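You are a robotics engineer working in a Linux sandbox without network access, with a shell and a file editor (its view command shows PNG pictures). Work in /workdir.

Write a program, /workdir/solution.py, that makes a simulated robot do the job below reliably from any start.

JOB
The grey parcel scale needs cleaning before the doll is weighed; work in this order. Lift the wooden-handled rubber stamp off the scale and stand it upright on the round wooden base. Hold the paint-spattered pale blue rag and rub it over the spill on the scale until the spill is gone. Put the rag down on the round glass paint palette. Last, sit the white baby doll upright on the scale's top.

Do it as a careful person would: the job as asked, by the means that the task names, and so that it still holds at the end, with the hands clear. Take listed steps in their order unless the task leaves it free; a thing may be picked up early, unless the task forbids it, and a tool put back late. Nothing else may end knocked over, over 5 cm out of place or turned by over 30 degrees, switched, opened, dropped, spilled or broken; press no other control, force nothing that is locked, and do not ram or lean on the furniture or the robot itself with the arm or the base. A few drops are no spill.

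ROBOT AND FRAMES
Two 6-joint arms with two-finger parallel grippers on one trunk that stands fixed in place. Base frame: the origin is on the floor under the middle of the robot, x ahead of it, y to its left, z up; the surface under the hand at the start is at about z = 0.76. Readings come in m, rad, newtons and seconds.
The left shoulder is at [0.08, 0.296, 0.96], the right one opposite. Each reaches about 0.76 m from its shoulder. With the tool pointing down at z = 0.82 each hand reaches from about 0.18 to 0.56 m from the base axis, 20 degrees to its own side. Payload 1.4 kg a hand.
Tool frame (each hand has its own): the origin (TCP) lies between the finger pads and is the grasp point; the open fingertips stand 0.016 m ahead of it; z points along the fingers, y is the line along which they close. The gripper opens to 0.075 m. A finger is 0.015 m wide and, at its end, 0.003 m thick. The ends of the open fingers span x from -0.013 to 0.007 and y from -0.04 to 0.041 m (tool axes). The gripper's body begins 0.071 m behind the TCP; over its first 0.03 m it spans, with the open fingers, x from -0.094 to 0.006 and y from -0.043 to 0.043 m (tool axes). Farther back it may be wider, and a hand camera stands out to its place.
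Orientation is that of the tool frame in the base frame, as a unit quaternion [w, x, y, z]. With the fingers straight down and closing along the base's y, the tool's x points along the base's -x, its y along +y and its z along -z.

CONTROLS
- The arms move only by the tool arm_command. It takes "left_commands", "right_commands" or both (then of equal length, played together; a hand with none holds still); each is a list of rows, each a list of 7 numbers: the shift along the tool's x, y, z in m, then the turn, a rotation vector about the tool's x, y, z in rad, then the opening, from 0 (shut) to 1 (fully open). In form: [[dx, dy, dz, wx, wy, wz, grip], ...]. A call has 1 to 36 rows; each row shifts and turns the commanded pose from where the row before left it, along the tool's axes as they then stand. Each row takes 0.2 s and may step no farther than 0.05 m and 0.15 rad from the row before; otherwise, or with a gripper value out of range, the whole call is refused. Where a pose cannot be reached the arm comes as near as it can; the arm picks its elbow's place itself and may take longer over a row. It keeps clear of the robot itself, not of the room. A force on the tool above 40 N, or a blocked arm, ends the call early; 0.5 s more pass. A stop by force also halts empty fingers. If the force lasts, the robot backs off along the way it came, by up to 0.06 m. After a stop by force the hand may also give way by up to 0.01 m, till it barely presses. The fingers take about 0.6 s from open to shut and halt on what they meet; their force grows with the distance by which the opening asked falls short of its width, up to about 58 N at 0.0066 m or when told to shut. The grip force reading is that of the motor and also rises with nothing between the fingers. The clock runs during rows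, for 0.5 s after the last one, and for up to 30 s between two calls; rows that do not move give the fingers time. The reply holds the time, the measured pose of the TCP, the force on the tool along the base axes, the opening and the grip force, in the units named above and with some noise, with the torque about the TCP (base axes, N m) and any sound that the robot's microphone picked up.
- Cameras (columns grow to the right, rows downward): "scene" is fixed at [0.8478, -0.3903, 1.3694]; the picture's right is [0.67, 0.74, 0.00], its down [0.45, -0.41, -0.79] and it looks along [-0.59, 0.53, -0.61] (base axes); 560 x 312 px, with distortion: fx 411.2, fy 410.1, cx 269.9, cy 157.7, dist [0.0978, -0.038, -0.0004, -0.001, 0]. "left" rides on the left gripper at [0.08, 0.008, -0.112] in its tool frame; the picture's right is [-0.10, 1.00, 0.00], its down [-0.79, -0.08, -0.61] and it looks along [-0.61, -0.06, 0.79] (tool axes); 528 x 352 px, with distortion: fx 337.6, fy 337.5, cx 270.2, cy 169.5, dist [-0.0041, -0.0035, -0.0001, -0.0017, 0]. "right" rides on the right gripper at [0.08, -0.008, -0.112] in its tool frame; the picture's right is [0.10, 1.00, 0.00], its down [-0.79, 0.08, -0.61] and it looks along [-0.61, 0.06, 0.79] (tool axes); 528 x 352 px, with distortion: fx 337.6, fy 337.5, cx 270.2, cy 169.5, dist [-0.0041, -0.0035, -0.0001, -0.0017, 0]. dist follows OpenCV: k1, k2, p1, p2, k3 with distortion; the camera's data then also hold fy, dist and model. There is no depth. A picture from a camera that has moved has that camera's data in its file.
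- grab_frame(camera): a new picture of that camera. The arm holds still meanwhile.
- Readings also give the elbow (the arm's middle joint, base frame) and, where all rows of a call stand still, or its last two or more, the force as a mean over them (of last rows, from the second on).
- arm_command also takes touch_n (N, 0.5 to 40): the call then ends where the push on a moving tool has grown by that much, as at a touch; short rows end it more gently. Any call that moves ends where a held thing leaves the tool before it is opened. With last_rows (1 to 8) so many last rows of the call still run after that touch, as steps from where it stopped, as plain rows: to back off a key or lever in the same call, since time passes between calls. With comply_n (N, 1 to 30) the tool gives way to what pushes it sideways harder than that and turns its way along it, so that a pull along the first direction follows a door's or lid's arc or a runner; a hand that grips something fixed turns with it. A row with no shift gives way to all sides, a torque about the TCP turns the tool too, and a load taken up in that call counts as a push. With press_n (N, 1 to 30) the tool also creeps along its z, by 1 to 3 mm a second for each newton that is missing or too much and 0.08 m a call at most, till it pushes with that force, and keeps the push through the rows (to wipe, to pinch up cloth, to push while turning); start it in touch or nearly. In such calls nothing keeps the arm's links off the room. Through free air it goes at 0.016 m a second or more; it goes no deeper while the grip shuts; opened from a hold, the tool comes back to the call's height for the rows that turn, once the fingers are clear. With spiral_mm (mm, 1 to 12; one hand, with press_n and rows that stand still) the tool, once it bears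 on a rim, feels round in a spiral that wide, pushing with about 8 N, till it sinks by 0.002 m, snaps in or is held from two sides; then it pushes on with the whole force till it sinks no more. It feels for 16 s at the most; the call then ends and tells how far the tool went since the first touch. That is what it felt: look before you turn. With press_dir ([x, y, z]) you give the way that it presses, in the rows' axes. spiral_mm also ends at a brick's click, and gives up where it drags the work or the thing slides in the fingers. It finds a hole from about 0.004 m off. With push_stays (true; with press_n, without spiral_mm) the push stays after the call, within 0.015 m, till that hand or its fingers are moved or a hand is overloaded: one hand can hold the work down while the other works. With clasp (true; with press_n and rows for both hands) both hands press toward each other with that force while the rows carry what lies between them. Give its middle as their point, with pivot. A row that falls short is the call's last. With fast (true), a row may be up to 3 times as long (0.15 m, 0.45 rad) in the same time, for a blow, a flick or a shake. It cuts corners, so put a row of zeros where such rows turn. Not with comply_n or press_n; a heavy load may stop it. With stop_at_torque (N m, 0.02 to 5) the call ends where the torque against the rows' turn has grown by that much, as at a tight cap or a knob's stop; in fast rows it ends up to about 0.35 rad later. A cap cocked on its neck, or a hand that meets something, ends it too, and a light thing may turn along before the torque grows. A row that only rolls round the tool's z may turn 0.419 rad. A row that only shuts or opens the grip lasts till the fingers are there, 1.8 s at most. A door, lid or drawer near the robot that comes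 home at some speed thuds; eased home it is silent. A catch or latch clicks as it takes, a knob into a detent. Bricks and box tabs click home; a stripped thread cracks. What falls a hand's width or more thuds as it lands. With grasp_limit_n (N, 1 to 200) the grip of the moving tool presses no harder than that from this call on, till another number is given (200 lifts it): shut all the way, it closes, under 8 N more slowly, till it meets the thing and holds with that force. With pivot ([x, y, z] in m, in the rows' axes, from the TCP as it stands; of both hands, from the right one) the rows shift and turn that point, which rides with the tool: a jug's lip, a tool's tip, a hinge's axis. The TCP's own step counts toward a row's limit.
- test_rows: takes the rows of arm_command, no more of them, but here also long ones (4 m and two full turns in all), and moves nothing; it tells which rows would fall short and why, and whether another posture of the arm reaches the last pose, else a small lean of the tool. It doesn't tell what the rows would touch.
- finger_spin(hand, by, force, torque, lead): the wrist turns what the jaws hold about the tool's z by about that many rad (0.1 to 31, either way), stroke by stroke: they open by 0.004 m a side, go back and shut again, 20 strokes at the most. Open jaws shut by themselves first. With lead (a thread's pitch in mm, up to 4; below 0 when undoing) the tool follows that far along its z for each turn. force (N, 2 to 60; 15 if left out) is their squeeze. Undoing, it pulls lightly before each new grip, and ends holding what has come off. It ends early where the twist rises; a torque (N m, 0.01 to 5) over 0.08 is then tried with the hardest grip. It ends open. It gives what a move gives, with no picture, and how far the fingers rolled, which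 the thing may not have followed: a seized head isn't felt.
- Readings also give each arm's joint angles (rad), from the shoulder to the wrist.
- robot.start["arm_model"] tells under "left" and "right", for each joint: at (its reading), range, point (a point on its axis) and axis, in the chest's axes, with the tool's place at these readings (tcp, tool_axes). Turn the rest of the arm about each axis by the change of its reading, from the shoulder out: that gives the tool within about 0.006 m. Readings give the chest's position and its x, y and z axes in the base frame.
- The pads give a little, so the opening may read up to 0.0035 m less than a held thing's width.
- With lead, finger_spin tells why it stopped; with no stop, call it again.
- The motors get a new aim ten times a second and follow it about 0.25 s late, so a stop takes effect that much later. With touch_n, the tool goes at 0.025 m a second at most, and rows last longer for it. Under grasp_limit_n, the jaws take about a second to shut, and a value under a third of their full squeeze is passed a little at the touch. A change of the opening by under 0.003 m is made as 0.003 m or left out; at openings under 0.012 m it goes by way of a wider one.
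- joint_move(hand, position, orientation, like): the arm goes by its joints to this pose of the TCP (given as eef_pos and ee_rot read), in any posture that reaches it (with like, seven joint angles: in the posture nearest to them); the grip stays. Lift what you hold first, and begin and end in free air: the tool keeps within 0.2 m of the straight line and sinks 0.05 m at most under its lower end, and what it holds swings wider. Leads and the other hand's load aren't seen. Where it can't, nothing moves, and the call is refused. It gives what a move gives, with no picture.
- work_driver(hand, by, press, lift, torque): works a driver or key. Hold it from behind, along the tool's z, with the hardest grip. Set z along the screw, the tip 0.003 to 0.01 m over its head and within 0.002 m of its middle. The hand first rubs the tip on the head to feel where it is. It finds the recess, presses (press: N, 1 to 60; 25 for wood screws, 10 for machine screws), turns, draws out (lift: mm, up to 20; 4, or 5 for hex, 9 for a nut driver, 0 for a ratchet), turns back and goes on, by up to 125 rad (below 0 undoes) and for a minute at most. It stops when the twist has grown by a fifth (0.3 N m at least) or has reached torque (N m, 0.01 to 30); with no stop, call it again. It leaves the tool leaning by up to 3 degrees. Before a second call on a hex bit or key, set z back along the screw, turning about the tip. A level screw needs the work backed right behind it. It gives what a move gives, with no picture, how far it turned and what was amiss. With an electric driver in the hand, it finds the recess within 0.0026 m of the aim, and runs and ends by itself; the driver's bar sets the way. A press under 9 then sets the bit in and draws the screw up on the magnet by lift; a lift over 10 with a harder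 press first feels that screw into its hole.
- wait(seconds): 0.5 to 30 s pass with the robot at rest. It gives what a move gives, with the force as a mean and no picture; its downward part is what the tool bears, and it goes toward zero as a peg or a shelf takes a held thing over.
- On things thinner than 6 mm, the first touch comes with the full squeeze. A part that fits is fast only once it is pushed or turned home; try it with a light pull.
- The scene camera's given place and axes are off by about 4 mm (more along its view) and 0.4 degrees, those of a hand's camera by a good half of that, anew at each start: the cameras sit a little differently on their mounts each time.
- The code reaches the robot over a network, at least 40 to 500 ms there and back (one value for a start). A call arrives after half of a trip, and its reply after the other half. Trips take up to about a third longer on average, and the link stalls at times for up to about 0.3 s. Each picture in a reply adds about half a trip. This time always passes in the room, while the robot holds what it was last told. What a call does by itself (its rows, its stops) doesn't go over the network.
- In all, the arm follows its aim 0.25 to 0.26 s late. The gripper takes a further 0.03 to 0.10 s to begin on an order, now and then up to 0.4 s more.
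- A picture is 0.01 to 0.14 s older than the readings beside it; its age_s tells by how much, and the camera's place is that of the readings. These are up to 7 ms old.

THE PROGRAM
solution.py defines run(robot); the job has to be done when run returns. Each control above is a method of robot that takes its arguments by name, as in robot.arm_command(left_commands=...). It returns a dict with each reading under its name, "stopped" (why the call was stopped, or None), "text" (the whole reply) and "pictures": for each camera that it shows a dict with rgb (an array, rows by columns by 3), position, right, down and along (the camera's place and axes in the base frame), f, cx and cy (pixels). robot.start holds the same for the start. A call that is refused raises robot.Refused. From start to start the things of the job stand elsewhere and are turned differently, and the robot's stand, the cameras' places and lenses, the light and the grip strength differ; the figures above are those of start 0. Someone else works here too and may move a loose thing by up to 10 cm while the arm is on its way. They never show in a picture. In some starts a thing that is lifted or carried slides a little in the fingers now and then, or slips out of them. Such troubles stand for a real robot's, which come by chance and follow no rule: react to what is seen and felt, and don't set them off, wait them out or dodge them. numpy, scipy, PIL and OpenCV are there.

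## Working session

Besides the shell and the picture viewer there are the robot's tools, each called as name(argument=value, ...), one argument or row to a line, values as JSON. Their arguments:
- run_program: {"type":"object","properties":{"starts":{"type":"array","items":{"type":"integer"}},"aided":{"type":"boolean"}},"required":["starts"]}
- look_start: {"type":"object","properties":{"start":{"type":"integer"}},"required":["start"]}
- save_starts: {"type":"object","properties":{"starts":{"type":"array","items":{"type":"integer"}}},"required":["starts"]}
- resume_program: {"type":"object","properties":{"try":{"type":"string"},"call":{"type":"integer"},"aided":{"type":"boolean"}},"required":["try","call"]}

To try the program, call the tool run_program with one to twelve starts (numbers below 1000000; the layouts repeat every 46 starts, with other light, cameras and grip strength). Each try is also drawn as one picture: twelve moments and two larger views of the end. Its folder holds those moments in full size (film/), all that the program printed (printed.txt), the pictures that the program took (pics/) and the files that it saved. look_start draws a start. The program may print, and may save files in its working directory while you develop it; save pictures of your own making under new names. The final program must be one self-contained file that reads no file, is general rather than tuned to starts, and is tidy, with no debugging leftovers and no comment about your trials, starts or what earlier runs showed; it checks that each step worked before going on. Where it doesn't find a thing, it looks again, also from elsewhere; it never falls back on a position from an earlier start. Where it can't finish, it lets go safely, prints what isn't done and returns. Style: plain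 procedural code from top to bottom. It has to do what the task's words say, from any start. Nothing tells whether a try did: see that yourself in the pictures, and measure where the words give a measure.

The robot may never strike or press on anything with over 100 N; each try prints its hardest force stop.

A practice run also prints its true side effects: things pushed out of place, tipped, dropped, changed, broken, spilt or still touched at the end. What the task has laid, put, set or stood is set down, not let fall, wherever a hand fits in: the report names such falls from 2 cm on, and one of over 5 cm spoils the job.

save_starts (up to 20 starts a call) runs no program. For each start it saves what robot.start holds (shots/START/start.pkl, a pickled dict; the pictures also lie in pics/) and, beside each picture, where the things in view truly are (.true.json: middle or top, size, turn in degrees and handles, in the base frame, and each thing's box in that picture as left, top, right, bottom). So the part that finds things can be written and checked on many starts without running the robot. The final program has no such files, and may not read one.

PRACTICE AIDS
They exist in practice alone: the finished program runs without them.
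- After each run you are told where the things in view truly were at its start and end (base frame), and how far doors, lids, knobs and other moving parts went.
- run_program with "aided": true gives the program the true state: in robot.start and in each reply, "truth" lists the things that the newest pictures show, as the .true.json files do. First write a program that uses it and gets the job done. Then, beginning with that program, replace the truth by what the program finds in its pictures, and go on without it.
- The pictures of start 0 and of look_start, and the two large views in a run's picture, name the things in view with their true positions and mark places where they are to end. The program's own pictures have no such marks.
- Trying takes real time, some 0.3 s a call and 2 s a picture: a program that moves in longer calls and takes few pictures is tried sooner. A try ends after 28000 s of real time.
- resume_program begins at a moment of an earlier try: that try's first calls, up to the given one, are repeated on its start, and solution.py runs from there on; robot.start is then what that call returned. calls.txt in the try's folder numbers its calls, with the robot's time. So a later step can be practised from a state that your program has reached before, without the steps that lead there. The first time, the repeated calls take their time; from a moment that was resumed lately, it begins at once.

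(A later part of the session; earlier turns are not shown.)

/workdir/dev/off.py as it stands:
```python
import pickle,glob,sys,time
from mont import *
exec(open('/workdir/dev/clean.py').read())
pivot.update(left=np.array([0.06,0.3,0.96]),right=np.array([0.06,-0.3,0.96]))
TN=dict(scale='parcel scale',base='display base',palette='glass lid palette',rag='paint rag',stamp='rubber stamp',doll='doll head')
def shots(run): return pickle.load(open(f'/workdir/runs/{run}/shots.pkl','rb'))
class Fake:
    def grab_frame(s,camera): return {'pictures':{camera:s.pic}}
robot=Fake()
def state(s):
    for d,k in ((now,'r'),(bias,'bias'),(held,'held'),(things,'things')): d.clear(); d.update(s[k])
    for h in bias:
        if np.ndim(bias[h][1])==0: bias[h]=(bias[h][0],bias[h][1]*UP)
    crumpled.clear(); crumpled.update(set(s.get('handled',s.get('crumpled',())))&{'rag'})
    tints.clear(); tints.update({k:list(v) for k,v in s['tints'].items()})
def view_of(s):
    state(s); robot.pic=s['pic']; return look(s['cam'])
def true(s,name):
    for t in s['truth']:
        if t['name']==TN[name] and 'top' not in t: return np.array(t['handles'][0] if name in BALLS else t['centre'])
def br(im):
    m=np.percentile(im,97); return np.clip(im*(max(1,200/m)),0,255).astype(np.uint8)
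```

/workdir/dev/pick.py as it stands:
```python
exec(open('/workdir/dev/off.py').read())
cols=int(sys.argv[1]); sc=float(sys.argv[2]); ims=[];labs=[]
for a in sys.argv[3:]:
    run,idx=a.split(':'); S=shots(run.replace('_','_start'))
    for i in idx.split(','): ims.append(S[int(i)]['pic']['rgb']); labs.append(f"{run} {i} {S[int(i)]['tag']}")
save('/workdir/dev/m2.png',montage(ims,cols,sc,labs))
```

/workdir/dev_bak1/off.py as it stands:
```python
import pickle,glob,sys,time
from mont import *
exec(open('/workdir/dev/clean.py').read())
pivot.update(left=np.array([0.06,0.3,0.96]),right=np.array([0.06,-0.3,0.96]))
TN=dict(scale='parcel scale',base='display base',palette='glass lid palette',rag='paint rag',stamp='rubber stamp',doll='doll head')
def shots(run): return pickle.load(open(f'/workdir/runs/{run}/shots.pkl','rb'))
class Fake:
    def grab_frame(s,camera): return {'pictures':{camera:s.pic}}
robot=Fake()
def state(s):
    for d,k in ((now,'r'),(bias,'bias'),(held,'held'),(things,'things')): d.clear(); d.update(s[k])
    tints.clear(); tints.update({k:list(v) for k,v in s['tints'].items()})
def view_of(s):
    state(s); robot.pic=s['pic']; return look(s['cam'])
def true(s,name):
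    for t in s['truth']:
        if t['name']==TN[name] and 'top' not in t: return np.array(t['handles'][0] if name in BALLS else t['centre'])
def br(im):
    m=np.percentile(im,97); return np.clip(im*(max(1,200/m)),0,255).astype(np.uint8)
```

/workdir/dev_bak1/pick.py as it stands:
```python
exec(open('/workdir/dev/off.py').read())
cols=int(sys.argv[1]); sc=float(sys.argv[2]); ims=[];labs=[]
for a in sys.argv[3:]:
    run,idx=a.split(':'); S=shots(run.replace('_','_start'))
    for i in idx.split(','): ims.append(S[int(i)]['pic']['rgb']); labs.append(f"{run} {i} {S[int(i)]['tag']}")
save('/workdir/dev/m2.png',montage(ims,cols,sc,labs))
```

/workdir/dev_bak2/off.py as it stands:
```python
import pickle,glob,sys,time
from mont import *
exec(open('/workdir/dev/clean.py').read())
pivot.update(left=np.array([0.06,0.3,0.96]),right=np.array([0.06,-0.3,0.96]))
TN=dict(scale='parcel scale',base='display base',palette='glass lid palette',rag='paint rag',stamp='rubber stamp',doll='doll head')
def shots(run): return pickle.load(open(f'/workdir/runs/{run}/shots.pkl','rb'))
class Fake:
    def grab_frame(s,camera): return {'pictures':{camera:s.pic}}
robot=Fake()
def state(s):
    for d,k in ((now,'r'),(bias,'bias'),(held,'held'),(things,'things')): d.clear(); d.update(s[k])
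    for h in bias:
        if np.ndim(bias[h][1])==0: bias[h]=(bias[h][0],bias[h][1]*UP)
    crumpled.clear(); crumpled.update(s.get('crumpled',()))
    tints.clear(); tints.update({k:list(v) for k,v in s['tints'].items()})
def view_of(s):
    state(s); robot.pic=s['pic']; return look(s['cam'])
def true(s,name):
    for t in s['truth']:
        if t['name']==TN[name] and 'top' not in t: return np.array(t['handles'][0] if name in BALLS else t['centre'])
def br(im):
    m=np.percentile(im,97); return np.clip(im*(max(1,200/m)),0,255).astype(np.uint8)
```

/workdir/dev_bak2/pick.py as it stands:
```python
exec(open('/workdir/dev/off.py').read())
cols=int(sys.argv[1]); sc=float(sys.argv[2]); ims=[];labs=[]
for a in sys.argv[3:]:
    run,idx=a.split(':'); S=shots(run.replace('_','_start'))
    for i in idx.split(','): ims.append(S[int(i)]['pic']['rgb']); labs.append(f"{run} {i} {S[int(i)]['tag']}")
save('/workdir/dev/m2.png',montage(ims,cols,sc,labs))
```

run_program(
  starts=[2440,2442,2443,2445,2447,2450,2452,2456],
  aided=true,
)

```text
start 2440: the program ran to its end; ended at 299 s after 218 calls; force stops 0; side effects: none; picture: runs/027_start2440/film.png
truly, at the start (base frame, m): rubber stamp middle [0.433, 0.107, 0.817], turned -140.0 degrees; display base top [0.647, -0.09, 0.771], turned -123.0 degrees; paint rag middle [0.353, 0.358, 0.761], its own corners [[0.243, 0.451, 0.761], [0.258, 0.254, 0.761], [0.456, 0.268, 0.761], [0.441, 0.465, 0.761]], 100% lying open; glass lid palette middle [0.585, 0.366, 0.768], turned 14.0 degrees; baby doll middle [0.287, -0.089, 0.795], turned 123.0 degrees; parcel scale pan top [0.398, 0.12, 0.778], turned -90.0 degrees; doll head middle [0.285, -0.09, 0.86], turned to -0.0 degrees (shut 0.0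, open 90.0); doll right arm middle [0.253, -0.07, 0.805], turned to -0.0 degrees (shut 0.0, open 60.0); doll left arm middle [0.29, -0.128, 0.805], turned to -0.0 degrees (shut 0.0, open 60.0); parcel scale tare button middle [0.294, 0.065, 0.779], slid to -0.0 (shut 0.0, open 0.002); doll right leg middle [0.247, -0.085, 0.771], turned to -0.0 degrees (shut 0.0, open 80.0); doll left leg middle [0.275, -0.127, 0.771], turned to -0.0 degrees (shut 0.0, open 80.0); parcel scale middle [0.38, 0.12, 0.769], turned -90.0 degrees; moss bag middle [0.629, 0.09, 0.77]; silicone finger cap middle [0.548, 0.507, 0.767], turned 161.0 degrees; display base middle [0.647, -0.09, 0.766], turned -123.0 degrees
truly, at the end (base frame, m): rubber stamp middle [0.651, -0.092, 0.811], turned -151.0 degrees; display base top [0.647, -0.09, 0.771], turned -123.0 degrees; paint rag middle [0.583, 0.374, 0.788], its own corners [[0.568, 0.383, 0.776], [0.545, 0.371, 0.775], [0.594, 0.38, 0.776], [0.608, 0.408, 0.776]], 17% lying open; glass lid palette middle [0.585, 0.366, 0.768], turned 14.0 degrees; baby doll middle [0.287, -0.089, 0.795], turned 123.0 degrees; parcel scale pan top [0.398, 0.12, 0.778], turned -90.0 degrees; doll left arm middle [0.29, -0.128, 0.805], turned to -0.0 degrees (shut 0.0, open 60.0); doll head middle [0.285, -0.09, 0.86], turned to -0.0 degrees (shut 0.0, open 90.0); silicone finger cap middle [0.548, 0.507, 0.767], turned 161.0 degrees; doll right arm middle [0.253, -0.07, 0.805], turned to -0.0 degrees (shut 0.0, open 60.0); doll right leg middle [0.247, -0.085, 0.771], turned to -0.0 degrees (shut 0.0, open 80.0); parcel scale middle [0.38, 0.12, 0.769], turned -90.0 degrees; silicone finger cap middle [0.6, 0.523, 0.767], turned -137.0 degrees; parcel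 scale tare button middle [0.294, 0.065, 0.779], slid to -0.0 (shut 0.0, open 0.002)
truly, parts that move: doll head turns from 0 (shut) to 90 (open) degrees: -0 at the start, -0 to -0 on the way, -0 at the end; doll right arm turns from 0 (shut) to 60 (open) degrees: -0 at the start, -0 to -0 on the way, -0 at the end; doll left arm turns from 0 (shut) to 60 (open) degrees: -0 at the start, -0 to -0 on the way, -0 at the end; parcel scale tare button slides from 0 (shut) to 2 (open) mm: -0 at the start, -0 to -0 on the way, -0 at the end; doll right leg turns from 0 (shut) to 80 (open) degrees: -0 at the start, -0 to -0 on the way, -0 at the end; doll left leg turns from 0 (shut) to 80 (open) degrees: -0 at the start, -0 to -0 on the way, -0 at the end; glue gun trigger turns from 0 (shut) to 17 (open) degrees: -0 at the start, -0 to -0 on the way, -0 at the end; glue gun stand turns from 70 (shut) to 0 (open) degrees: 0 at the start, 0 to 0 on the way, 0 at the end
Done: find the things
Done: stand the stamp on the wooden base
Done: wipe the spill off the scale
Done: put the rag on the palette
Done: sit the doll on the scale

start 2442: the program ran to its end; ended at 295 s after 222 calls; force stops 0; side effects: none; picture: runs/027_start2442/film.png
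truly, at the start (base frame, m): rubber stamp middle [0.402, 0.082, 0.817], turned -90.0 degrees; display base top [0.454, -0.115, 0.771], turned -7.0 degrees; paint rag middle [0.303, 0.308, 0.761], its own corners [[0.193, 0.401, 0.761], [0.208, 0.204, 0.761], [0.406, 0.218, 0.761], [0.391, 0.415, 0.761]], 100% lying open; glass lid palette middle [0.542, 0.304, 0.768], turned 114.0 degrees; baby doll middle [0.216, -0.089, 0.795], turned -175.0 degrees; parcel scale pan top [0.348, 0.07, 0.778], turned -90.0 degrees; doll head middle [0.216, -0.091, 0.86], turned to -0.0 degrees (shut 0.0, open 90.0); doll left arm middle [0.252, -0.104, 0.805], turned to -0.0 degrees (shut 0.0, open 60.0); doll left leg middle [0.244, -0.118, 0.771], turned to -0.0 degrees (shut 0.0, open 80.0); doll right arm middle [0.183, -0.11, 0.805], turned to -0.0 degrees (shut 0.0, open 60.0); parcel scale tare button middle [0.244, 0.015, 0.779], slid to -0.0 (shut 0.0, open 0.002); doll right leg middle [0.193, -0.122, 0.771], turned to -0.0 degrees (shut 0.0, open 80.0); display base middle [0.454, -0.115, 0.766], turned -7.0 degrees; parcel scale middle [0.33, 0.07, 0.769], turned -90.0 degrees; moss bag middle [0.579, 0.04, 0.77]; silicone finger cap middle [0.498, 0.458, 0.767], turned 161.0 degrees
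truly, at the end (base frame, m): rubber stamp middle [0.45, -0.12, 0.811], turned -110.0 degrees; display base top [0.454, -0.115, 0.771], turned -7.0 degrees; paint rag middle [0.526, 0.315, 0.789], its own corners [[0.546, 0.335, 0.775], [0.515, 0.307, 0.777], [0.599, 0.328, 0.772], [0.594, 0.325, 0.778]], 21% lying open; glass lid palette middle [0.542, 0.304, 0.768], turned 114.0 degrees; baby doll middle [0.216, -0.089, 0.795], turned -175.0 degrees; parcel scale pan top [0.348, 0.07, 0.778], turned -90.0 degrees; silicone finger cap middle [0.498, 0.458, 0.767], turned 161.0 degrees; doll head middle [0.216, -0.091, 0.86], turned to -0.0 degrees (shut 0.0, open 90.0); doll right arm middle [0.183, -0.11, 0.805], turned to -0.0 degrees (shut 0.0, open 60.0); doll left arm middle [0.252, -0.104, 0.805], turned to -0.0 degrees (shut 0.0, open 60.0); doll right leg middle [0.193, -0.122, 0.771], turned to -0.0 degrees (shut 0.0, open 80.0); doll left leg middle [0.244, -0.118, 0.771], turned to -0.0 degrees (shut 0.0, open 80.0); silicone finger cap middle [0.55, 0.473, 0.767], turned -137.0 degrees; silicone finger cap middle [0.58, 0.551, 0.767], turned -161.0 degrees; parcel scale middle [0.33, 0.07, 0.769], turned -90.0 degrees
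truly, parts that move: doll head turns from 0 (shut) to 90 (open) degrees: -0 at the start, -0 to -0 on the way, -0 at the end; doll left arm turns from 0 (shut) to 60 (open) degrees: -0 at the start, -0 to -0 on the way, -0 at the end; doll left leg turns from 0 (shut) to 80 (open) degrees: -0 at the start, -0 to -0 on the way, -0 at the end; doll right arm turns from 0 (shut) to 60 (open) degrees: -0 at the start, -0 to -0 on the way, -0 at the end; parcel scale tare button slides from 0 (shut) to 2 (open) mm: -0 at the start, -0 to -0 on the way, -0 at the end; doll right leg turns from 0 (shut) to 80 (open) degrees: -0 at the start, -0 to -0 on the way, -0 at the end; glue gun trigger turns from 0 (shut) to 17 (open) degrees: -0 at the start, -0 to -0 on the way, -0 at the end; loaded glue stick slides from 0 (shut) to 110 (open) mm: 0 at the start, 0 to 0 on the way, 0 at the end
Done: find the things
Done: stand the stamp on the wooden base
Done: wipe the spill off the scale
Done: put the rag on the palette
Done: sit the doll on the scale

start 2443: the program ran to its end; ended at 387 s after 350 calls; force stops 0; side effects: glue gun was pushed out of place; finger cap was pushed out of place; picture: runs/027_start2443/film.png
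truly, at the start (base frame, m): rubber stamp middle [0.39, 0.117, 0.817], turned 79.0 degrees; display base top [0.568, -0.029, 0.771], turned -72.0 degrees; paint rag middle [0.303, 0.358, 0.761], its own corners [[0.193, 0.451, 0.761], [0.208, 0.254, 0.761], [0.406, 0.268, 0.761], [0.391, 0.465, 0.761]], 100% lying open; glass lid palette middle [0.527, 0.359, 0.768], turned -85.0 degrees; baby doll middle [0.365, -0.024, 0.795], turned -172.0 degrees; parcel scale pan top [0.348, 0.12, 0.778], turned -90.0 degrees; doll head middle [0.365, -0.026, 0.86], turned to -0.0 degrees (shut 0.0, open 90.0); doll right arm middle [0.333, -0.047, 0.805], turned to -0.0 degrees (shut 0.0, open 60.0); parcel scale tare button middle [0.244, 0.065, 0.779], slid to -0.0 (shut 0.0, open 0.002); doll left arm middle [0.402, -0.037, 0.805], turned to -0.0 degrees (shut 0.0, open 60.0); doll right leg middle [0.344, -0.059, 0.771], turned to -0.0 degrees (shut 0.0, open 80.0); parcel scale middle [0.33, 0.12, 0.769], turned -90.0 degrees; doll left leg middle [0.395, -0.051, 0.771], turned to -0.0 degrees (shut 0.0, open 80.0); silicone finger cap middle [0.498, 0.507, 0.767], turned 161.0 degrees; display base middle [0.568, -0.029, 0.766], turned -72.0 degrees; silicone finger cap middle [0.55, 0.523, 0.767], turned -137.0 degrees
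truly, at the end (base frame, m): rubber stamp middle [0.571, -0.028, 0.811], turned 74.0 degrees; display base top [0.568, -0.029, 0.771], turned -72.0 degrees; paint rag middle [0.262, 0.43, 0.773], its own corners [[0.299, 0.424, 0.761], [0.311, 0.446, 0.761], [0.258, 0.42, 0.761], [0.242, 0.406, 0.761]], 21% lying open; glass lid palette middle [0.527, 0.359, 0.768], turned -85.0 degrees; baby doll middle [0.365, -0.024, 0.795], turned -172.0 degrees; parcel scale pan top [0.348, 0.12, 0.778], turned -90.0 degrees; silicone finger cap middle [0.486, 0.364, 0.781], turned 162.0 degrees; parcel scale middle [0.33, 0.12, 0.769], turned -90.0 degrees; silicone finger cap middle [0.55, 0.523, 0.767], turned -137.0 degrees; loaded glue stick middle [0.608, 0.434, 0.78], slid to 0.0 (shut 0.0, open 0.11); silicone finger cap middle [0.58, 0.601, 0.767], turned -161.0 degrees; glue gun trigger middle [0.621, 0.343, 0.786], turned to -0.0 degrees (shut 0.0, open 17.0)
truly, parts that move: doll head turns from 0 (shut) to 90 (open) degrees: -0 at the start, -0 to -0 on the way, -0 at the end; doll right arm turns from 0 (shut) to 60 (open) degrees: -0 at the start, -0 to -0 on the way, -0 at the end; parcel scale tare button slides from 0 (shut) to 2 (open) mm: -0 at the start, -0 to -0 on the way, -0 at the end; doll left arm turns from 0 (shut) to 60 (open) degrees: -0 at the start, -0 to -0 on the way, -0 at the end; doll right leg turns from 0 (shut) to 80 (open) degrees: -0 at the start, -0 to -0 on the way, -0 at the end; doll left leg turns from 0 (shut) to 80 (open) degrees: -0 at the start, -0 to -0 on the way, -0 at the end; glue gun trigger turns from 0 (shut) to 17 (open) degrees: -0 at the start, -0 to -0 on the way, -0 at the end; glue gun switch slides from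 0 (shut) to 8 (open) mm: 8 at the start, 8 to 8 on the way, 8 at the end
Done: find the things
Done: stand the stamp on the wooden base
Done: wipe the spill off the scale
Not done: put the rag on the palette
Not done: sit the doll on the scale

start 2445: the program ran to its end; ended at 809 s after 486 calls; force stops 0; side effects: scale tipped; scale on the floor; rag on the floor; glue gun was pushed out of place; finger cap was pushed out of place; scale was pushed out of place; picture: runs/027_start2445/film.png
truly, at the start (base frame, m): rubber stamp middle [0.509, 0.059, 0.817], turned 3.0 degrees; display base top [0.555, -0.183, 0.771], turned -66.0 degrees; paint rag middle [0.403, 0.308, 0.761], its own corners [[0.293, 0.401, 0.761], [0.308, 0.204, 0.761], [0.506, 0.218, 0.761], [0.491, 0.415, 0.761]], 100% lying open; glass lid palette middle [0.641, 0.302, 0.768], turned 89.0 degrees; baby doll middle [0.325, -0.243, 0.795], turned -10.0 degrees; parcel scale pan top [0.448, 0.07, 0.778], turned -90.0 degrees; doll head middle [0.325, -0.241, 0.86], turned to -0.0 degrees (shut 0.0, open 90.0); doll left arm middle [0.294, -0.219, 0.805], turned to -0.0 degrees (shut 0.0, open 60.0); doll right arm middle [0.362, -0.231, 0.805], turned to -0.0 degrees (shut 0.0, open 60.0); doll left leg middle [0.305, -0.208, 0.771], turned to -0.0 degrees (shut 0.0, open 80.0); parcel scale tare button middle [0.344, 0.015, 0.779], slid to -0.0 (shut 0.0, open 0.002); parcel scale middle [0.43, 0.07, 0.769], turned -90.0 degrees; doll right leg middle [0.356, -0.217, 0.771], turned to -0.0 degrees (shut 0.0, open 80.0); display base middle [0.555, -0.183, 0.766], turned -66.0 degrees
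truly, at the end (base frame, m): rubber stamp middle [0.552, -0.182, 0.811], turned -23.0 degrees; display base top [0.555, -0.184, 0.771], turned -66.0 degrees; glass lid palette middle [0.648, 0.321, 0.768], turned 80.0 degrees; baby doll middle [0.325, -0.243, 0.795], turned -10.0 degrees; doll head middle [0.325, -0.241, 0.86], turned to -0.0 degrees (shut 0.0, open 90.0); glue gun switch middle [0.338, 0.557, 0.797], slid to 0.008 (shut 0.0, open 0.008); glue gun trigger middle [0.349, 0.513, 0.779], turned to -0.0 degrees (shut 0.0, open 17.0); loaded glue stick middle [0.285, 0.579, 0.777], slid to 0.0001 (shut 0.0, open 0.11); hot glue gun middle [0.366, 0.513, 0.779], turned -4.0 degrees; doll left arm middle [0.294, -0.219, 0.805], turned to -0.0 degrees (shut 0.0, open 60.0); doll right arm middle [0.362, -0.231, 0.805], turned to -0.0 degrees (shut 0.0, open 60.0); glue gun stand middle [0.427, 0.523, 0.781], turned to 0.0 degrees (shut 70.0, open 0.0); doll left leg middle [0.305, -0.208, 0.771], turned to -0.0 degrees (shut 0.0, open 80.0); doll right leg middle [0.356, -0.217, 0.771], turned to -0.0 degrees (shut 0.0, open 80.0); glue gun cord middle [0.492, 0.715, 0.771]; display base middle [0.555, -0.184, 0.766], turned -66.0 degrees
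truly, parts that move: doll head turns from 0 (shut) to 90 (open) degrees: -0 at the start, -0 to -0 on the way, -0 at the end; doll left arm turns from 0 (shut) to 60 (open) degrees: -0 at the start, -0 to -0 on the way, -0 at the end; doll right arm turns from 0 (shut) to 60 (open) degrees: -0 at the start, -0 to -0 on the way, -0 at the end; doll left leg turns from 0 (shut) to 80 (open) degrees: -0 at the start, -0 to -0 on the way, -0 at the end; parcel scale tare button slides from 0 (shut) to 2 (open) mm: -0 at the start, -0 to -0 on the way, -0 at the end; doll right leg turns from 0 (shut) to 80 (open) degrees: -0 at the start, -0 to -0 on the way, -0 at the end; glue gun trigger turns from 0 (shut) to 17 (open) degrees: -0 at the start, -0 to -0 on the way, -0 at the end; loaded glue stick slides from 0 (shut) to 110 (open) mm: 0 at the start, 0 to 0.1 on the way, 0.1 at the end
Done: find the things
Done: stand the stamp on the wooden base
Not done: wipe the spill off the scale
Not done: put the rag on the palette
Not done: sit the doll on the scale

start 2447: the program ran to its end; ended at 462 s after 293 calls; force stops 0; side effects: finger cap on the floor; rag on the floor; glue gun was pushed out of place; display base was pushed out of place; scale was pushed out of place; finger cap was pushed out of place; picture: runs/027_start2447/film.png
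truly, at the start (base frame, m): rubber stamp middle [0.504, 0.086, 0.817], turned -64.0 degrees; display base top [0.644, -0.08, 0.771], turned -72.0 degrees; paint rag middle [0.403, 0.308, 0.761], its own corners [[0.293, 0.401, 0.761], [0.308, 0.204, 0.761], [0.506, 0.218, 0.761], [0.491, 0.415, 0.761]], 100% lying open; glass lid palette middle [0.653, 0.289, 0.768], turned 15.0 degrees; baby doll middle [0.304, -0.191, 0.795], turned 98.0 degrees; parcel scale pan top [0.448, 0.07, 0.778], turned -90.0 degrees; doll head middle [0.302, -0.191, 0.86], turned to -0.0 degrees (shut 0.0, open 90.0); doll right arm middle [0.281, -0.159, 0.805], turned to -0.0 degrees (shut 0.0, open 60.0); doll left arm middle [0.29, -0.228, 0.805], turned to -0.0 degrees (shut 0.0, open 60.0); doll right leg middle [0.27, -0.17, 0.771], turned to 0.0 degrees (shut 0.0, open 80.0); parcel scale tare button middle [0.344, 0.015, 0.779], slid to -0.0 (shut 0.0, open 0.002); doll left leg middle [0.277, -0.22, 0.771], turned to 0.0 degrees (shut 0.0, open 80.0); parcel scale middle [0.43, 0.07, 0.769], turned -90.0 degrees
truly, at the end (base frame, m): rubber stamp middle [0.661, -0.13, 0.811], turned -100.0 degrees; display base top [0.659, -0.136, 0.771], turned -90.0 degrees; glass lid palette middle [0.653, 0.289, 0.768], turned 15.0 degrees; baby doll middle [0.304, -0.191, 0.795], turned 98.0 degrees; parcel scale pan top [0.649, -0.012, 0.778], turned -89.0 degrees; doll left arm middle [0.29, -0.228, 0.805], turned to -0.0 degrees (shut 0.0, open 60.0); doll head middle [0.302, -0.191, 0.86], turned to -0.0 degrees (shut 0.0, open 90.0); loaded glue stick middle [0.393, 0.299, 0.777], slid to 0.0 (shut 0.0, open 0.11); doll left leg middle [0.277, -0.22, 0.771], turned to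 0.0 degrees (shut 0.0, open 80.0); doll right arm middle [0.281, -0.159, 0.805], turned to -0.0 degrees (shut 0.0, open 60.0); hot glue gun middle [0.416, 0.197, 0.777], turned -43.0 degrees; glue gun trigger middle [0.402, 0.208, 0.777], turned to -0.0 degrees (shut 0.0, open 17.0); glue gun stand middle [0.469, 0.167, 0.777], turned to 0.2 degrees (shut 70.0, open 0.0); glue gun cord middle [0.488, 0.686, 0.766]
truly, parts that move: doll head turns from 0 (shut) to 90 (open) degrees: -0 at the start, -0 to -0 on the way, -0 at the end; doll right arm turns from 0 (shut) to 60 (open) degrees: -0 at the start, -0 to -0 on the way, -0 at the end; doll left arm turns from 0 (shut) to 60 (open) degrees: -0 at the start, -0 to -0 on the way, -0 at the end; doll right leg turns from 0 (shut) to 80 (open) degrees: 0 at the start, 0 to 0 on the way, 0 at the end; parcel scale tare button slides from 0 (shut) to 2 (open) mm: -0 at the start, -0 to -0 on the way, -0 at the end; doll left leg turns from 0 (shut) to 80 (open) degrees: 0 at the start, 0 to 0 on the way, 0 at the end; glue gun trigger turns from 0 (shut) to 17 (open) degrees: -0 at the start, -0 to -0 on the way, -0 at the end; loaded glue stick slides from 0 (shut) to 110 (open) mm: 0 at the start, 0 to 0 on the way, 0 at the end
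Done: find the things
Done: stand the stamp on the wooden base
Not done: wipe the spill off the scale
Not done: put the rag on the palette
Not done: sit the doll on the scale

start 2450: the program ran to its end; ended at 282 s after 202 calls; force stops 0; side effects: none; picture: runs/027_start2450/film.png
truly, at the start (base frame, m): rubber stamp middle [0.381, 0.123, 0.817], turned 68.0 degrees; display base top [0.588, -0.044, 0.771], turned 18.0 degrees; paint rag middle [0.303, 0.358, 0.761], its own corners [[0.193, 0.451, 0.761], [0.208, 0.254, 0.761], [0.406, 0.268, 0.761], [0.391, 0.465, 0.761]], 100% lying open; glass lid palette middle [0.545, 0.357, 0.768], turned -96.0 degrees; baby doll middle [0.283, -0.184, 0.795], turned 134.0 degrees; parcel scale pan top [0.348, 0.12, 0.778], turned -90.0 degrees; doll head middle [0.281, -0.185, 0.86], turned to -0.0 degrees (shut 0.0, open 90.0); parcel scale tare button middle [0.244, 0.065, 0.779], slid to -0.0 (shut 0.0, open 0.002); doll right arm middle [0.246, -0.172, 0.805], turned to -0.0 degrees (shut 0.0, open 60.0); parcel scale middle [0.33, 0.12, 0.769], turned -90.0 degrees; doll right leg middle [0.243, -0.187, 0.771], turned to -0.0 degrees (shut 0.0, open 80.0); doll left arm middle [0.294, -0.222, 0.805], turned to -0.0 degrees (shut 0.0, open 60.0); doll left leg middle [0.278, -0.224, 0.771], turned to -0.0 degrees (shut 0.0, open 80.0); display base middle [0.588, -0.044, 0.766], turned 18.0 degrees; moss bag middle [0.579, 0.09, 0.77]
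truly, at the end (base frame, m): rubber stamp middle [0.594, -0.043, 0.811], turned 43.0 degrees; display base top [0.588, -0.044, 0.771], turned 18.0 degrees; paint rag middle [0.532, 0.362, 0.789], its own corners [[0.507, 0.406, 0.772], [0.498, 0.361, 0.774], [0.579, 0.386, 0.774], [0.611, 0.379, 0.77]], 20% lying open; glass lid palette middle [0.545, 0.357, 0.768], turned -96.0 degrees; baby doll middle [0.283, -0.184, 0.795], turned 134.0 degrees; parcel scale pan top [0.348, 0.12, 0.778], turned -90.0 degrees; doll left arm middle [0.294, -0.222, 0.805], turned to -0.0 degrees (shut 0.0, open 60.0); doll head middle [0.281, -0.185, 0.86], turned to -0.0 degrees (shut 0.0, open 90.0); doll right arm middle [0.246, -0.172, 0.805], turned to -0.0 degrees (shut 0.0, open 60.0); doll right leg middle [0.243, -0.187, 0.771], turned to -0.0 degrees (shut 0.0, open 80.0); silicone finger cap middle [0.498, 0.507, 0.767], turned 161.0 degrees; parcel scale middle [0.33, 0.12, 0.769], turned -90.0 degrees; silicone finger cap middle [0.55, 0.523, 0.767], turned -137.0 degrees; parcel scale tare button middle [0.244, 0.065, 0.779], slid to -0.0 (shut 0.0, open 0.002)
truly, parts that move: doll head turns from 0 (shut) to 90 (open) degrees: -0 at the start, -0 to -0 on the way, -0 at the end; parcel scale tare button slides from 0 (shut) to 2 (open) mm: -0 at the start, -0 to -0 on the way, -0 at the end; doll right arm turns from 0 (shut) to 60 (open) degrees: -0 at the start, -0 to -0 on the way, -0 at the end; doll right leg turns from 0 (shut) to 80 (open) degrees: -0 at the start, -0 to -0 on the way, -0 at the end; doll left arm turns from 0 (shut) to 60 (open) degrees: -0 at the start, -0 to -0 on the way, -0 at the end; doll left leg turns from 0 (shut) to 80 (open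) degrees: -0 at the start, -0 to -0 on the way, -0 at the end; glue gun trigger turns from 0 (shut) to 17 (open) degrees: -0 at the start, -0 to -0 on the way, -0 at the end; glue gun stand turns from 70 (shut) to 0 (open) degrees: 0 at the start, 0 to 0 on the way, 0 at the end
Done: find the things
Done: stand the stamp on the wooden base
Done: wipe the spill off the scale
Done: put the rag on the palette
Done: sit the doll on the scale

start 2452: the program ran to its end; ended at 352 s after 279 calls; force stops 0; side effects: none; picture: runs/027_start2452/film.png
truly, at the start (base frame, m): rubber stamp middle [0.335, 0.109, 0.817], turned -86.0 degrees; display base top [0.545, -0.071, 0.771], turned -89.0 degrees; paint rag middle [0.253, 0.358, 0.761], its own corners [[0.143, 0.451, 0.761], [0.158, 0.254, 0.761], [0.356, 0.268, 0.761], [0.341, 0.465, 0.761]], 100% lying open; glass lid palette middle [0.467, 0.365, 0.768], turned 172.0 degrees; baby doll middle [0.211, -0.113, 0.795], turned -76.0 degrees; parcel scale pan top [0.298, 0.12, 0.778], turned -90.0 degrees; doll head middle [0.213, -0.113, 0.86], turned to -0.0 degrees (shut 0.0, open 90.0); doll left arm middle [0.22, -0.075, 0.805], turned to -0.0 degrees (shut 0.0, open 60.0); parcel scale tare button middle [0.194, 0.065, 0.779], slid to -0.0 (shut 0.0, open 0.002); doll left leg middle [0.235, -0.081, 0.771], turned to 0.0 degrees (shut 0.0, open 80.0); parcel scale middle [0.28, 0.12, 0.769], turned -90.0 degrees; doll right arm middle [0.237, -0.142, 0.805], turned to -0.0 degrees (shut 0.0, open 60.0); doll right leg middle [0.247, -0.13, 0.771], turned to 0.0 degrees (shut 0.0, open 80.0); silicone finger cap middle [0.448, 0.507, 0.767], turned 161.0 degrees; moss bag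 middle [0.529, 0.09, 0.77]; glue trimming middle [0.602, 0.188, 0.761], its own corners [[0.588, 0.2, 0.761], [0.603, 0.182, 0.761], [0.614, 0.18, 0.761], [0.616, 0.187, 0.761]], 100% lying open
truly, at the end (base frame, m): rubber stamp middle [0.54, -0.074, 0.811], turned -115.0 degrees; display base top [0.545, -0.071, 0.771], turned -88.0 degrees; paint rag middle [0.445, 0.37, 0.79], its own corners [[0.489, 0.365, 0.776], [0.437, 0.345, 0.778], [0.435, 0.329, 0.778], [0.49, 0.336, 0.776]], 17% lying open; glass lid palette middle [0.467, 0.365, 0.768], turned 172.0 degrees; baby doll middle [0.211, -0.113, 0.795], turned -76.0 degrees; parcel scale pan top [0.298, 0.118, 0.778], turned -90.0 degrees; silicone finger cap middle [0.448, 0.507, 0.767], turned 161.0 degrees; doll right arm middle [0.237, -0.142, 0.805], turned to -0.0 degrees (shut 0.0, open 60.0); doll head middle [0.213, -0.113, 0.86], turned to -0.0 degrees (shut 0.0, open 90.0); silicone finger cap middle [0.5, 0.523, 0.767], turned -137.0 degrees; parcel scale middle [0.28, 0.118, 0.769], turned -90.0 degrees; doll right leg middle [0.247, -0.13, 0.771], turned to 0.0 degrees (shut 0.0, open 80.0); silicone finger cap middle [0.53, 0.601, 0.767], turned -161.0 degrees; parcel scale tare button middle [0.194, 0.064, 0.779], slid to -0.0 (shut 0.0, open 0.002); doll left arm middle [0.22, -0.075, 0.805], turned to -0.0 degrees (shut 0.0, open 60.0); doll left leg middle [0.235, -0.081, 0.771], turned to 0.0 degrees (shut 0.0, open 80.0)
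truly, parts that move: doll head turns from 0 (shut) to 90 (open) degrees: -0 at the start, -0 to -0 on the way, -0 at the end; doll left arm turns from 0 (shut) to 60 (open) degrees: -0 at the start, -0 to -0 on the way, -0 at the end; parcel scale tare button slides from 0 (shut) to 2 (open) mm: -0 at the start, -0 to -0 on the way, -0 at the end; doll left leg turns from 0 (shut) to 80 (open) degrees: 0 at the start, 0 to 0 on the way, 0 at the end; doll right arm turns from 0 (shut) to 60 (open) degrees: -0 at the start, -0 to -0 on the way, -0 at the end; doll right leg turns from 0 (shut) to 80 (open) degrees: 0 at the start, 0 to 0 on the way, 0 at the end; glue gun trigger turns from 0 (shut) to 17 (open) degrees: -0 at the start, -0 to -0 on the way, -0 at the end
Done: find the things
Done: stand the stamp on the wooden base
Done: wipe the spill off the scale
Done: put the rag on the palette
Done: sit the doll on the scale

start 2456: the program ran to its end; ended at 225 s after 165 calls; force stops 0; side effects: none; picture: runs/027_start2456/film.png
truly, at the start (base frame, m): rubber stamp middle [0.347, 0.159, 0.817], turned -106.0 degrees; display base top [0.516, -0.058, 0.771], turned -72.0 degrees; paint rag middle [0.253, 0.408, 0.761], its own corners [[0.143, 0.501, 0.761], [0.158, 0.304, 0.761], [0.356, 0.318, 0.761], [0.341, 0.515, 0.761]], 100% lying open; glass lid palette middle [0.491, 0.389, 0.768], turned 122.0 degrees; baby doll middle [0.377, -0.168, 0.795], turned -44.0 degrees; parcel scale pan top [0.298, 0.17, 0.778], turned -90.0 degrees; doll left arm middle [0.365, -0.131, 0.805], turned to -0.0 degrees (shut 0.0, open 60.0); parcel scale middle [0.28, 0.17, 0.769], turned -90.0 degrees; doll head middle [0.378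, -0.167, 0.86], turned to -0.0 degrees (shut 0.0, open 90.0); doll left leg middle [0.38, -0.128, 0.771], turned to -0.0 degrees (shut 0.0, open 80.0); doll right arm middle [0.415, -0.179, 0.805], turned to -0.0 degrees (shut 0.0, open 60.0); doll right leg middle [0.417, -0.164, 0.771], turned to -0.0 degrees (shut 0.0, open 80.0); display base middle [0.516, -0.058, 0.766], turned -72.0 degrees; moss bag middle [0.529, 0.14, 0.77]; silicone finger cap middle [0.448, 0.557, 0.767], turned 161.0 degrees; silicone finger cap middle [0.5, 0.573, 0.767], turned -137.0 degrees
truly, at the end (base frame, m): rubber stamp middle [0.514, -0.06, 0.811], turned -150.0 degrees; display base top [0.516, -0.058, 0.771], turned -72.0 degrees; paint rag middle [0.476, 0.379, 0.792], its own corners [[0.494, 0.352, 0.776], [0.458, 0.425, 0.777], [0.481, 0.393, 0.777], [0.55, 0.357, 0.771]], 19% lying open; glass lid palette middle [0.491, 0.389, 0.768], turned 122.0 degrees; baby doll middle [0.377, -0.168, 0.795], turned -44.0 degrees; parcel scale pan top [0.298, 0.17, 0.778], turned -90.0 degrees; silicone finger cap middle [0.448, 0.557, 0.767], turned 161.0 degrees; doll head middle [0.378, -0.167, 0.86], turned to -0.0 degrees (shut 0.0, open 90.0); parcel scale middle [0.28, 0.17, 0.769], turned -90.0 degrees; silicone finger cap middle [0.5, 0.573, 0.767], turned -137.0 degrees; doll right arm middle [0.415, -0.179, 0.805], turned to -0.0 degrees (shut 0.0, open 60.0); doll left arm middle [0.365, -0.131, 0.805], turned to -0.0 degrees (shut 0.0, open 60.0); doll right leg middle [0.417, -0.164, 0.771], turned to -0.0 degrees (shut 0.0, open 80.0); doll left leg middle [0.38, -0.128, 0.771], turned to -0.0 degrees (shut 0.0, open 80.0); silicone finger cap middle [0.53, 0.651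, 0.767], turned -161.0 degrees
truly, parts that move: doll left arm turns from 0 (shut) to 60 (open) degrees: -0 at the start, -0 to -0 on the way, -0 at the end; doll head turns from 0 (shut) to 90 (open) degrees: -0 at the start, -0 to -0 on the way, -0 at the end; doll left leg turns from 0 (shut) to 80 (open) degrees: -0 at the start, -0 to -0 on the way, -0 at the end; doll right arm turns from 0 (shut) to 60 (open) degrees: -0 at the start, -0 to -0 on the way, -0 at the end; doll right leg turns from 0 (shut) to 80 (open) degrees: -0 at the start, -0 to -0 on the way, -0 at the end; parcel scale tare button slides from 0 (shut) to 2 (open) mm: -0 at the start, -0 to -0 on the way, -0 at the end; glue gun trigger turns from 0 (shut) to 17 (open) degrees: -0 at the start, -0 to -0 on the way, -0 at the end
Done: find the things
Done: stand the stamp on the wooden base
Done: wipe the spill off the scale
Done: put the rag on the palette
Done: sit the doll on the scale
```

```bash
cd /workdir/runs; for s in 2443 2445 2447; do echo == $s; awk '/SLIP/{f=1} f' 027_start$s/log.txt | grep -E "SLIP|spot rag|MISS rag|STOP|< (take_rag|feel_down)" | cut -c1-150 | head -22; done
```

```text
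== 2443
 125.8  SLIP ('rub', 2) [0.329, 0.186, 0.958] 0.0 [0.338, 0.19, 0.797]
 127.2  STOP left rag None [] [0.345, 0.136, 0.95] 0.0
 129.2   spot rag #24 left [0.342, 0.154, 0.762, 0.0] r [0] other None shift [-3 18 -1] err [  4 -36 -35] 0.0s
 143.9  < feel_down True tcp [0.344, 0.152, 0.8] op 0.0598 0.0 Fz 11.1
 148.1 < take_rag True tcp [0.346, 0.161, 0.946] op 0.0024 52.4 Fz -2.7
 173.1  < feel_down True tcp [0.347, 0.132, 0.804] op 0.0022 52.3 Fz 6.3
 210.5   SLIP ('lay_rag', 1) [0.258, 0.445, 0.954] 0.0 [0.262, 0.43, 0.773]
 211.7   STOP left rag None [] [0.321, 0.439, 0.978] 0.0
 213.0    MISS rag #33 left  r [0] other 0.01 shift None err None 0.2s
 214.2    spot rag #34 left [0.499, 0.517, 0.762, 0.0] r [0] other None shift [179  78   0] err [237  87 -11] 0.0s
 215.6    spot rag #35 left [0.511, 0.517, 0.762, 0.0] r [0] other None shift [12  0  0] err [249  87 -11] 0.0s
 230.8   < feel_down True tcp [0.51, 0.517, 0.781] op 0.0598 0.0 Fz 10.4
 234.9  < take_rag True tcp [0.513, 0.519, 0.946] op 0.0147 51.7 Fz -3.1
 247.3   MISS rag #38 left  r [0] other 0.01 shift None err None 0.2s
 248.7    MISS rag #39 left  r [0] other 0.0 shift None err None 0.1s
 250.0    spot rag #40 left [0.525, 0.624, 0.762, 0.0] r [0] other None shift [  2 254 -11] err [263 194 -11] 0.0s
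 251.5    spot rag #41 left [0.534, 0.633, 0.762, 0.0] r [0] other None shift [9 9 0] err [272 203 -11] 0.0s
 267.6   < feel_down True tcp [0.536, 0.636, 0.782] op 0.0596 0.2 Fz 10.4
 270.9  < take_rag True tcp [0.526, 0.629, 0.882] op 0.0425 50.9 Fz -5.5
 286.8   spot rag #44 left [0.643, 0.352, 0.762, 0.0] r [0] other None shift [120 -15 -11] err [381 -78 -11] 0.0s
 288.1    spot rag #45 left [0.652, 0.349, 0.762, 0.0] r [0] other None shift [ 9 -3  0] err [390 -81 -11] 0.0s
 304.5   < feel_down True tcp [0.677, 0.353, 0.81] op 0.0596 0.3 Fz 11.5
== 2445
 110.7 SLIP ('park', 1) [0.284, 0.425, 0.947] 0.0 [0.281, 0.47, 0.006]
 112.0 STOP left rag None [] [0.23, 0.442, 0.945] 0.0
 113.2   MISS rag #19 left  r [0] other 0.07 shift None err None 0.3s
 115.1   MISS rag #20 left  r [0] other 0.36 shift None err None 0.3s
 116.9   spot rag #21 left [0.589, 0.565, 0.762, 0.0] r [0] other None shift [360 123  -2] err [308  95 756] 0.0s
 118.7   spot rag #22 left [0.61, 0.571, 0.762, 0.0] r [0] other None shift [21  6  0] err [329 101 756] 0.0s
 139.8  < feel_down True tcp [0.618, 0.575, 0.773] op 0.0598 0.1 Fz 7.9
 145.4  STOP left rag None ['stopped in row 5 (left hand): the held thing left the tool; the commanded pose is now the measured one'] [0.612, 0.572, 0
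 150.9   spot rag #23 left [0.621, 0.572, 0.762, 0.0] r [0] other None shift [9 0 0] err [340 102 756] 0.0s
 173.8  < feel_down True tcp [0.629, 0.577, 0.772] op 0.0598 0.1 Fz 10.0
 177.1 < take_rag True tcp [0.611, 0.568, 0.865] op 0.009 55.5 Fz -5.3
 208.4  < feel_down True tcp [0.436, 0.063, 0.796] op 0.0088 55.2 Fz 7.9
 260.9  < feel_down True tcp [0.435, 0.052, 0.796] op 0.0088 54.9 Fz 6.7
 320.5  < feel_down True tcp [0.422, 0.054, 0.796] op 0.0088 55.5 Fz 7.7
 380.8  < feel_down True tcp [0.417, 0.05, 0.795] op 0.0086 55.1 Fz 8.7
 441.9  < feel_down True tcp [0.401, 0.054, 0.796] op 0.0084 55.0 Fz 10.1
 501.1  < feel_down True tcp [0.402, 0.049, 0.803] op 0.0084 55.0 Fz 6.6
 561.6  < feel_down True tcp [0.388, 0.052, 0.796] op 0.0086 55.1 Fz 7.7
 620.5  < feel_down True tcp [0.371, 0.055, 0.798] op 0.0086 54.5 Fz 5.9
 679.9  < feel_down True tcp [0.335, 0.048, 0.802] op 0.0086 55.4 Fz 6.3
 736.1  < feel_down True tcp [0.335, 0.042, 0.809] op 0.008 54.2 Fz 5.1
== 2447
 128.1 SLIP ('park', 1) [0.285, 0.428, 0.947] 0.0 [0.226, 0.364, 0.005]
 129.8 STOP left rag None [] [0.229, 0.443, 0.947] 0.0
 131.3   MISS rag #20 left  r [0] other 0.09 shift None err None 0.3s
 133.7   MISS rag #21 left  r [0] other 0.04 shift None err None 0.3s
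 136.0   spot rag #22 left [0.586, 0.583, 0.762, 0.0] r [0] other None shift [357 140  -2] err [360 219 757] 0.0s
 138.1   spot rag #23 left [0.622, 0.592, 0.762, 0.0] r [0] other None shift [36  9  0] err [396 228 757] 0.0s
 159.6  < feel_down True tcp [0.628, 0.596, 0.784] op 0.06 0.2 Fz 10.2
 163.4 < take_rag True tcp [0.614, 0.587, 0.869] op 0.0406 50.4 Fz -7.0
 186.0  STOP left rag None ['stopped in row 4 (left hand): the held thing left the tool; the commanded pose is now the measured one'] [0.406, 0.167, 0
 187.2   MISS rag #27 left  r [0] other None shift None err None 0.1s
 189.0   MISS rag #28 left  r [0] other None shift None err None 0.1s
 191.2   MISS rag #29 left  r [0] other None shift None err None 0.3s
 193.9   MISS rag #30 left  r [0] other 0.08 shift None err None 0.2s
 196.7   MISS rag #31 left  r [0] other None shift None err None 0.1s
 199.7   MISS rag #32 left  r [0] other 0.13 shift None err None 0.1s
 202.7   MISS rag #33 left  r [0] other 0.16 shift None err None 0.2s
 205.3   MISS rag #34 left  r [0] other None shift None err None 0.1s
 209.2   spot rag #35 left [0.575, 0.467, 0.762, 0.0] r [0] other None shift [168 300   0] err [349 103 757] 0.0s
 211.7   spot rag #36 left [0.602, 0.467, 0.762, 0.0] r [0] other None shift [27  0  0] err [376 103 757] 0.0s
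 231.1  < feel_down True tcp [0.601, 0.468, 0.783] op 0.0598 0.1 Fz 10.1
 235.7 < take_rag True tcp [0.607, 0.468, 0.946] op 0.0132 53.5 Fz -2.6
 264.6  < feel_down True tcp [0.448, 0.072, 0.801] op 0.0132 54.3 Fz 4.2
```

```bash
cd /workdir/runs; for s in 2440 2442 2450 2452 2456; do echo == $s; awk '/SLIP/{f=1} f' 027_start$s/log.txt | grep -E "SLIP|spot rag|MISS rag|< (take_rag|feel_down)" | cut -c1-140 | sed 's/ r \[0\] other None//' | head -24; done
```

```text
== 2440
 119.0  SLIP ('rub', 2) [0.364, 0.184, 0.957] 0.0 [0.391, 0.175, 0.797]
 121.7   spot rag #21 left [0.392, 0.12, 0.762, 0.0] shift [6 0 0] err [  1 -55 -34] 0.0s
 136.8  < feel_down True tcp [0.393, 0.119, 0.806] op 0.06 0.2 Fz 10.9
 145.2 < take_rag True tcp [0.398, 0.13, 0.945] op 0.0049 17.2 Fz -2.5
 170.9  < feel_down True tcp [0.39, 0.116, 0.808] op 0.0046 16.3 Fz 5.5
 222.1  < feel_down True tcp [0.399, 0.081, 0.81] op 0.0046 16.7 Fz 6.1
 255.7  SLIP ('lay_rag', 2) [0.472, 0.414, 0.96] 0.0 [0.489, 0.42, 0.774]
 258.8    spot rag #34 left [0.491, 0.421, 0.762, 0.0] shift [-78  54   0] err [  2   1 -12] 0.0s
 260.1    spot rag #35 left [0.476, 0.427, 0.762, 0.0] shift [-15   6   0] err [-13   7 -12] 0.0s
 277.5   < feel_down True tcp [0.478, 0.427, 0.785] op 0.0594 0.0 Fz 11.9
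 282.6  < take_rag True tcp [0.486, 0.422, 0.946] op 0.0081 42.5 Fz -4.5
 296.4   spot rag #38 left [0.569, 0.371, 0.762, 0.0] shift [  0   3 -11] err [-14  -3 -26] 0.0s
== 2442
 110.0  SLIP ('take_rag', 1) [0.3, 0.32, 0.844] 0.0 [0.293, 0.31, 0.776]
 115.3   spot rag #21 left [0.295, 0.331, 0.762, 0.0] shift [-3 12 -1] err [  2  21 -14] 0.0s
 130.2  < feel_down True tcp [0.294, 0.331, 0.777] op 0.0598 0.0 Fz 10.7
 138.7 < take_rag True tcp [0.293, 0.327, 0.944] op 0.0037 18.6 Fz -3.0
 165.0  < feel_down True tcp [0.34, 0.079, 0.801] op 0.0039 18.8 Fz 6.9
 216.3  < feel_down True tcp [0.33, 0.067, 0.805] op 0.0039 18.9 Fz 4.4
 253.2   SLIP ('lay_rag', 1) [0.257, 0.439, 0.955] 0.0 [0.269, 0.439, 0.772]
 256.4    spot rag #34 left [0.279, 0.457, 0.762, 0.0] shift [-54  48   0] err [ 10  18 -10] 0.0s
 258.0    spot rag #35 left [0.264, 0.463, 0.762, 0.0] shift [-15   6   0] err [ -5  24 -10] 0.0s
 274.0   < feel_down True tcp [0.264, 0.462, 0.777] op 0.0596 0.0 Fz 10.9
 278.2  < take_rag True tcp [0.273, 0.457, 0.944] op 0.0039 54.3 Fz -4.0
 292.6   spot rag #38 left [0.502, 0.325, 0.762, 0.0] shift [-27   9 -11] err [-24  10 -27] 0.0s
== 2450
 125.5  SLIP ('take_rag', 1) [0.311, 0.36, 0.868] 0.0 [0.313, 0.348, 0.786]
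 131.2   spot rag #20 left [0.323, 0.365, 0.762, 0.0] shift [12  6 -1] err [ 10  17 -24] 0.0s
 148.4  < feel_down True tcp [0.322, 0.365, 0.778] op 0.0595 0.0 Fz 10.1
 154.1 < take_rag True tcp [0.324, 0.36, 0.943] op 0.004 60.2 Fz -2.5
 185.8  < feel_down True tcp [0.353, 0.118, 0.797] op 0.0038 60.2 Fz 6.7
 230.8  SLIP ('lay_rag', 2) [0.425, 0.42, 0.963] 0.0 [0.424, 0.426, 0.772]
 234.6    spot rag #29 left [0.469, 0.433, 0.762, 0.0] shift [-75  69   0] err [ 45   7 -10] 0.0s
 236.3    spot rag #30 left [0.442, 0.436, 0.762, 0.0] shift [-27   3   0] err [ 18  10 -10] 0.0s
 258.3   < feel_down True tcp [0.442, 0.435, 0.776] op 0.0599 0.0 Fz 10.6
 263.3  < take_rag True tcp [0.447, 0.427, 0.946] op 0.004 54.4 Fz -3.7
 278.9   spot rag #33 left [0.518, 0.362, 0.762, 0.0] shift [-27   0 -11] err [-14   0 -27] 0.0s
== 2452
 124.5  SLIP ('rub', 2) [0.246, 0.257, 0.968] 0.0 [0.259, 0.261, 0.772]
 127.6   spot rag #24 left [0.304, 0.175, 0.762, 0.0] shift [12 45 -1] err [ 45 -86 -10] 0.0s
 129.2   spot rag #25 left [0.313, 0.202, 0.762, 0.0] shift [ 9 27  0] err [ 54 -59 -10] 0.0s
 143.9  < feel_down True tcp [0.312, 0.203, 0.798] op 0.0597 0.1 Fz 10.5
 150.3   spot rag #26 left [0.325, 0.223, 0.762, 0.0] shift [12 21  0] err [ 66 -38  -9] 0.0s
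 160.9  < feel_down True tcp [0.326, 0.223, 0.798] op 0.0598 0.0 Fz 11.0
 167.6   spot rag #27 left [0.328, 0.235, 0.762, 0.0] shift [ 3 12  0] err [ 69 -26  -9] 0.0s
 177.8  < feel_down True tcp [0.327, 0.236, 0.798] op 0.0598 0.1 Fz 12.0
 183.7   spot rag #28 left [0.325, 0.271, 0.762, 0.0] shift [-3 36  0] err [66 10 -9] 0.0s
 198.4  < feel_down True tcp [0.325, 0.272, 0.781] op 0.06 0.1 Fz 12.0
 203.9 < take_rag True tcp [0.325, 0.272, 0.945] op 0.0033 56.7 Fz -2.3
 229.2  < feel_down True tcp [0.305, 0.124, 0.803] op 0.0032 56.6 Fz 5.5
 284.9  < feel_down True tcp [0.306, 0.087, 0.806] op 0.0032 57.0 Fz 6.3
 313.7   SLIP ('lay_rag', 1) [0.26, 0.449, 0.961] 0.0 [0.25, 0.43, 0.773]
 316.5    spot rag #41 left [0.257, 0.455, 0.762, 0.0] shift [-33   3   0] err [  7  25 -11] 0.0s
 331.1   < feel_down True tcp [0.256, 0.457, 0.784] op 0.0598 0.1 Fz 12.7
 336.2  < take_rag True tcp [0.268, 0.453, 0.946] op 0.0066 34.2 Fz -2.9
 349.6   spot rag #44 left [0.459, 0.378, 0.762, 0.0] shift [ -9   0 -11] err [ 14   8 -28] 0.0s
== 2456
 146.8  SLIP ('press', 0) [0.267, 0.116, 0.798] 0.0018 [0.266, 0.123, 0.785]
 180.0   SLIP ('lay_rag', 1) [0.231, 0.442, 0.946] 0.0 [0.231, 0.452, 0.78]
 183.2    spot rag #27 left [0.252, 0.459, 0.762, 0.0] shift [-45   6   0] err [ 21   7 -18] 0.0s
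 184.9    spot rag #28 left [0.234, 0.45, 0.762, 0.0] shift [-18  -9   0] err [  3  -2 -18] 0.0s
 201.2   < feel_down True tcp [0.235, 0.448, 0.78] op 0.0598 0.2 Fz 10.2
 206.6  < take_rag True tcp [0.231, 0.446, 0.944] op 0.0048 50.3 Fz -3.5
 222.8   spot rag #31 left [0.469, 0.374, 0.762, 0.0] shift [-15  -9 -11] err [ -7  -5 -30] 0.0s
```

```bash
cd /workdir/dev; python pick.py 3 1.0 027_2443:24,33,34,35 027_2445:0,22 027_2452:24,25,26,28 027_2440:21,35 2>&1 | tail -3
```

```text
(no output)
```

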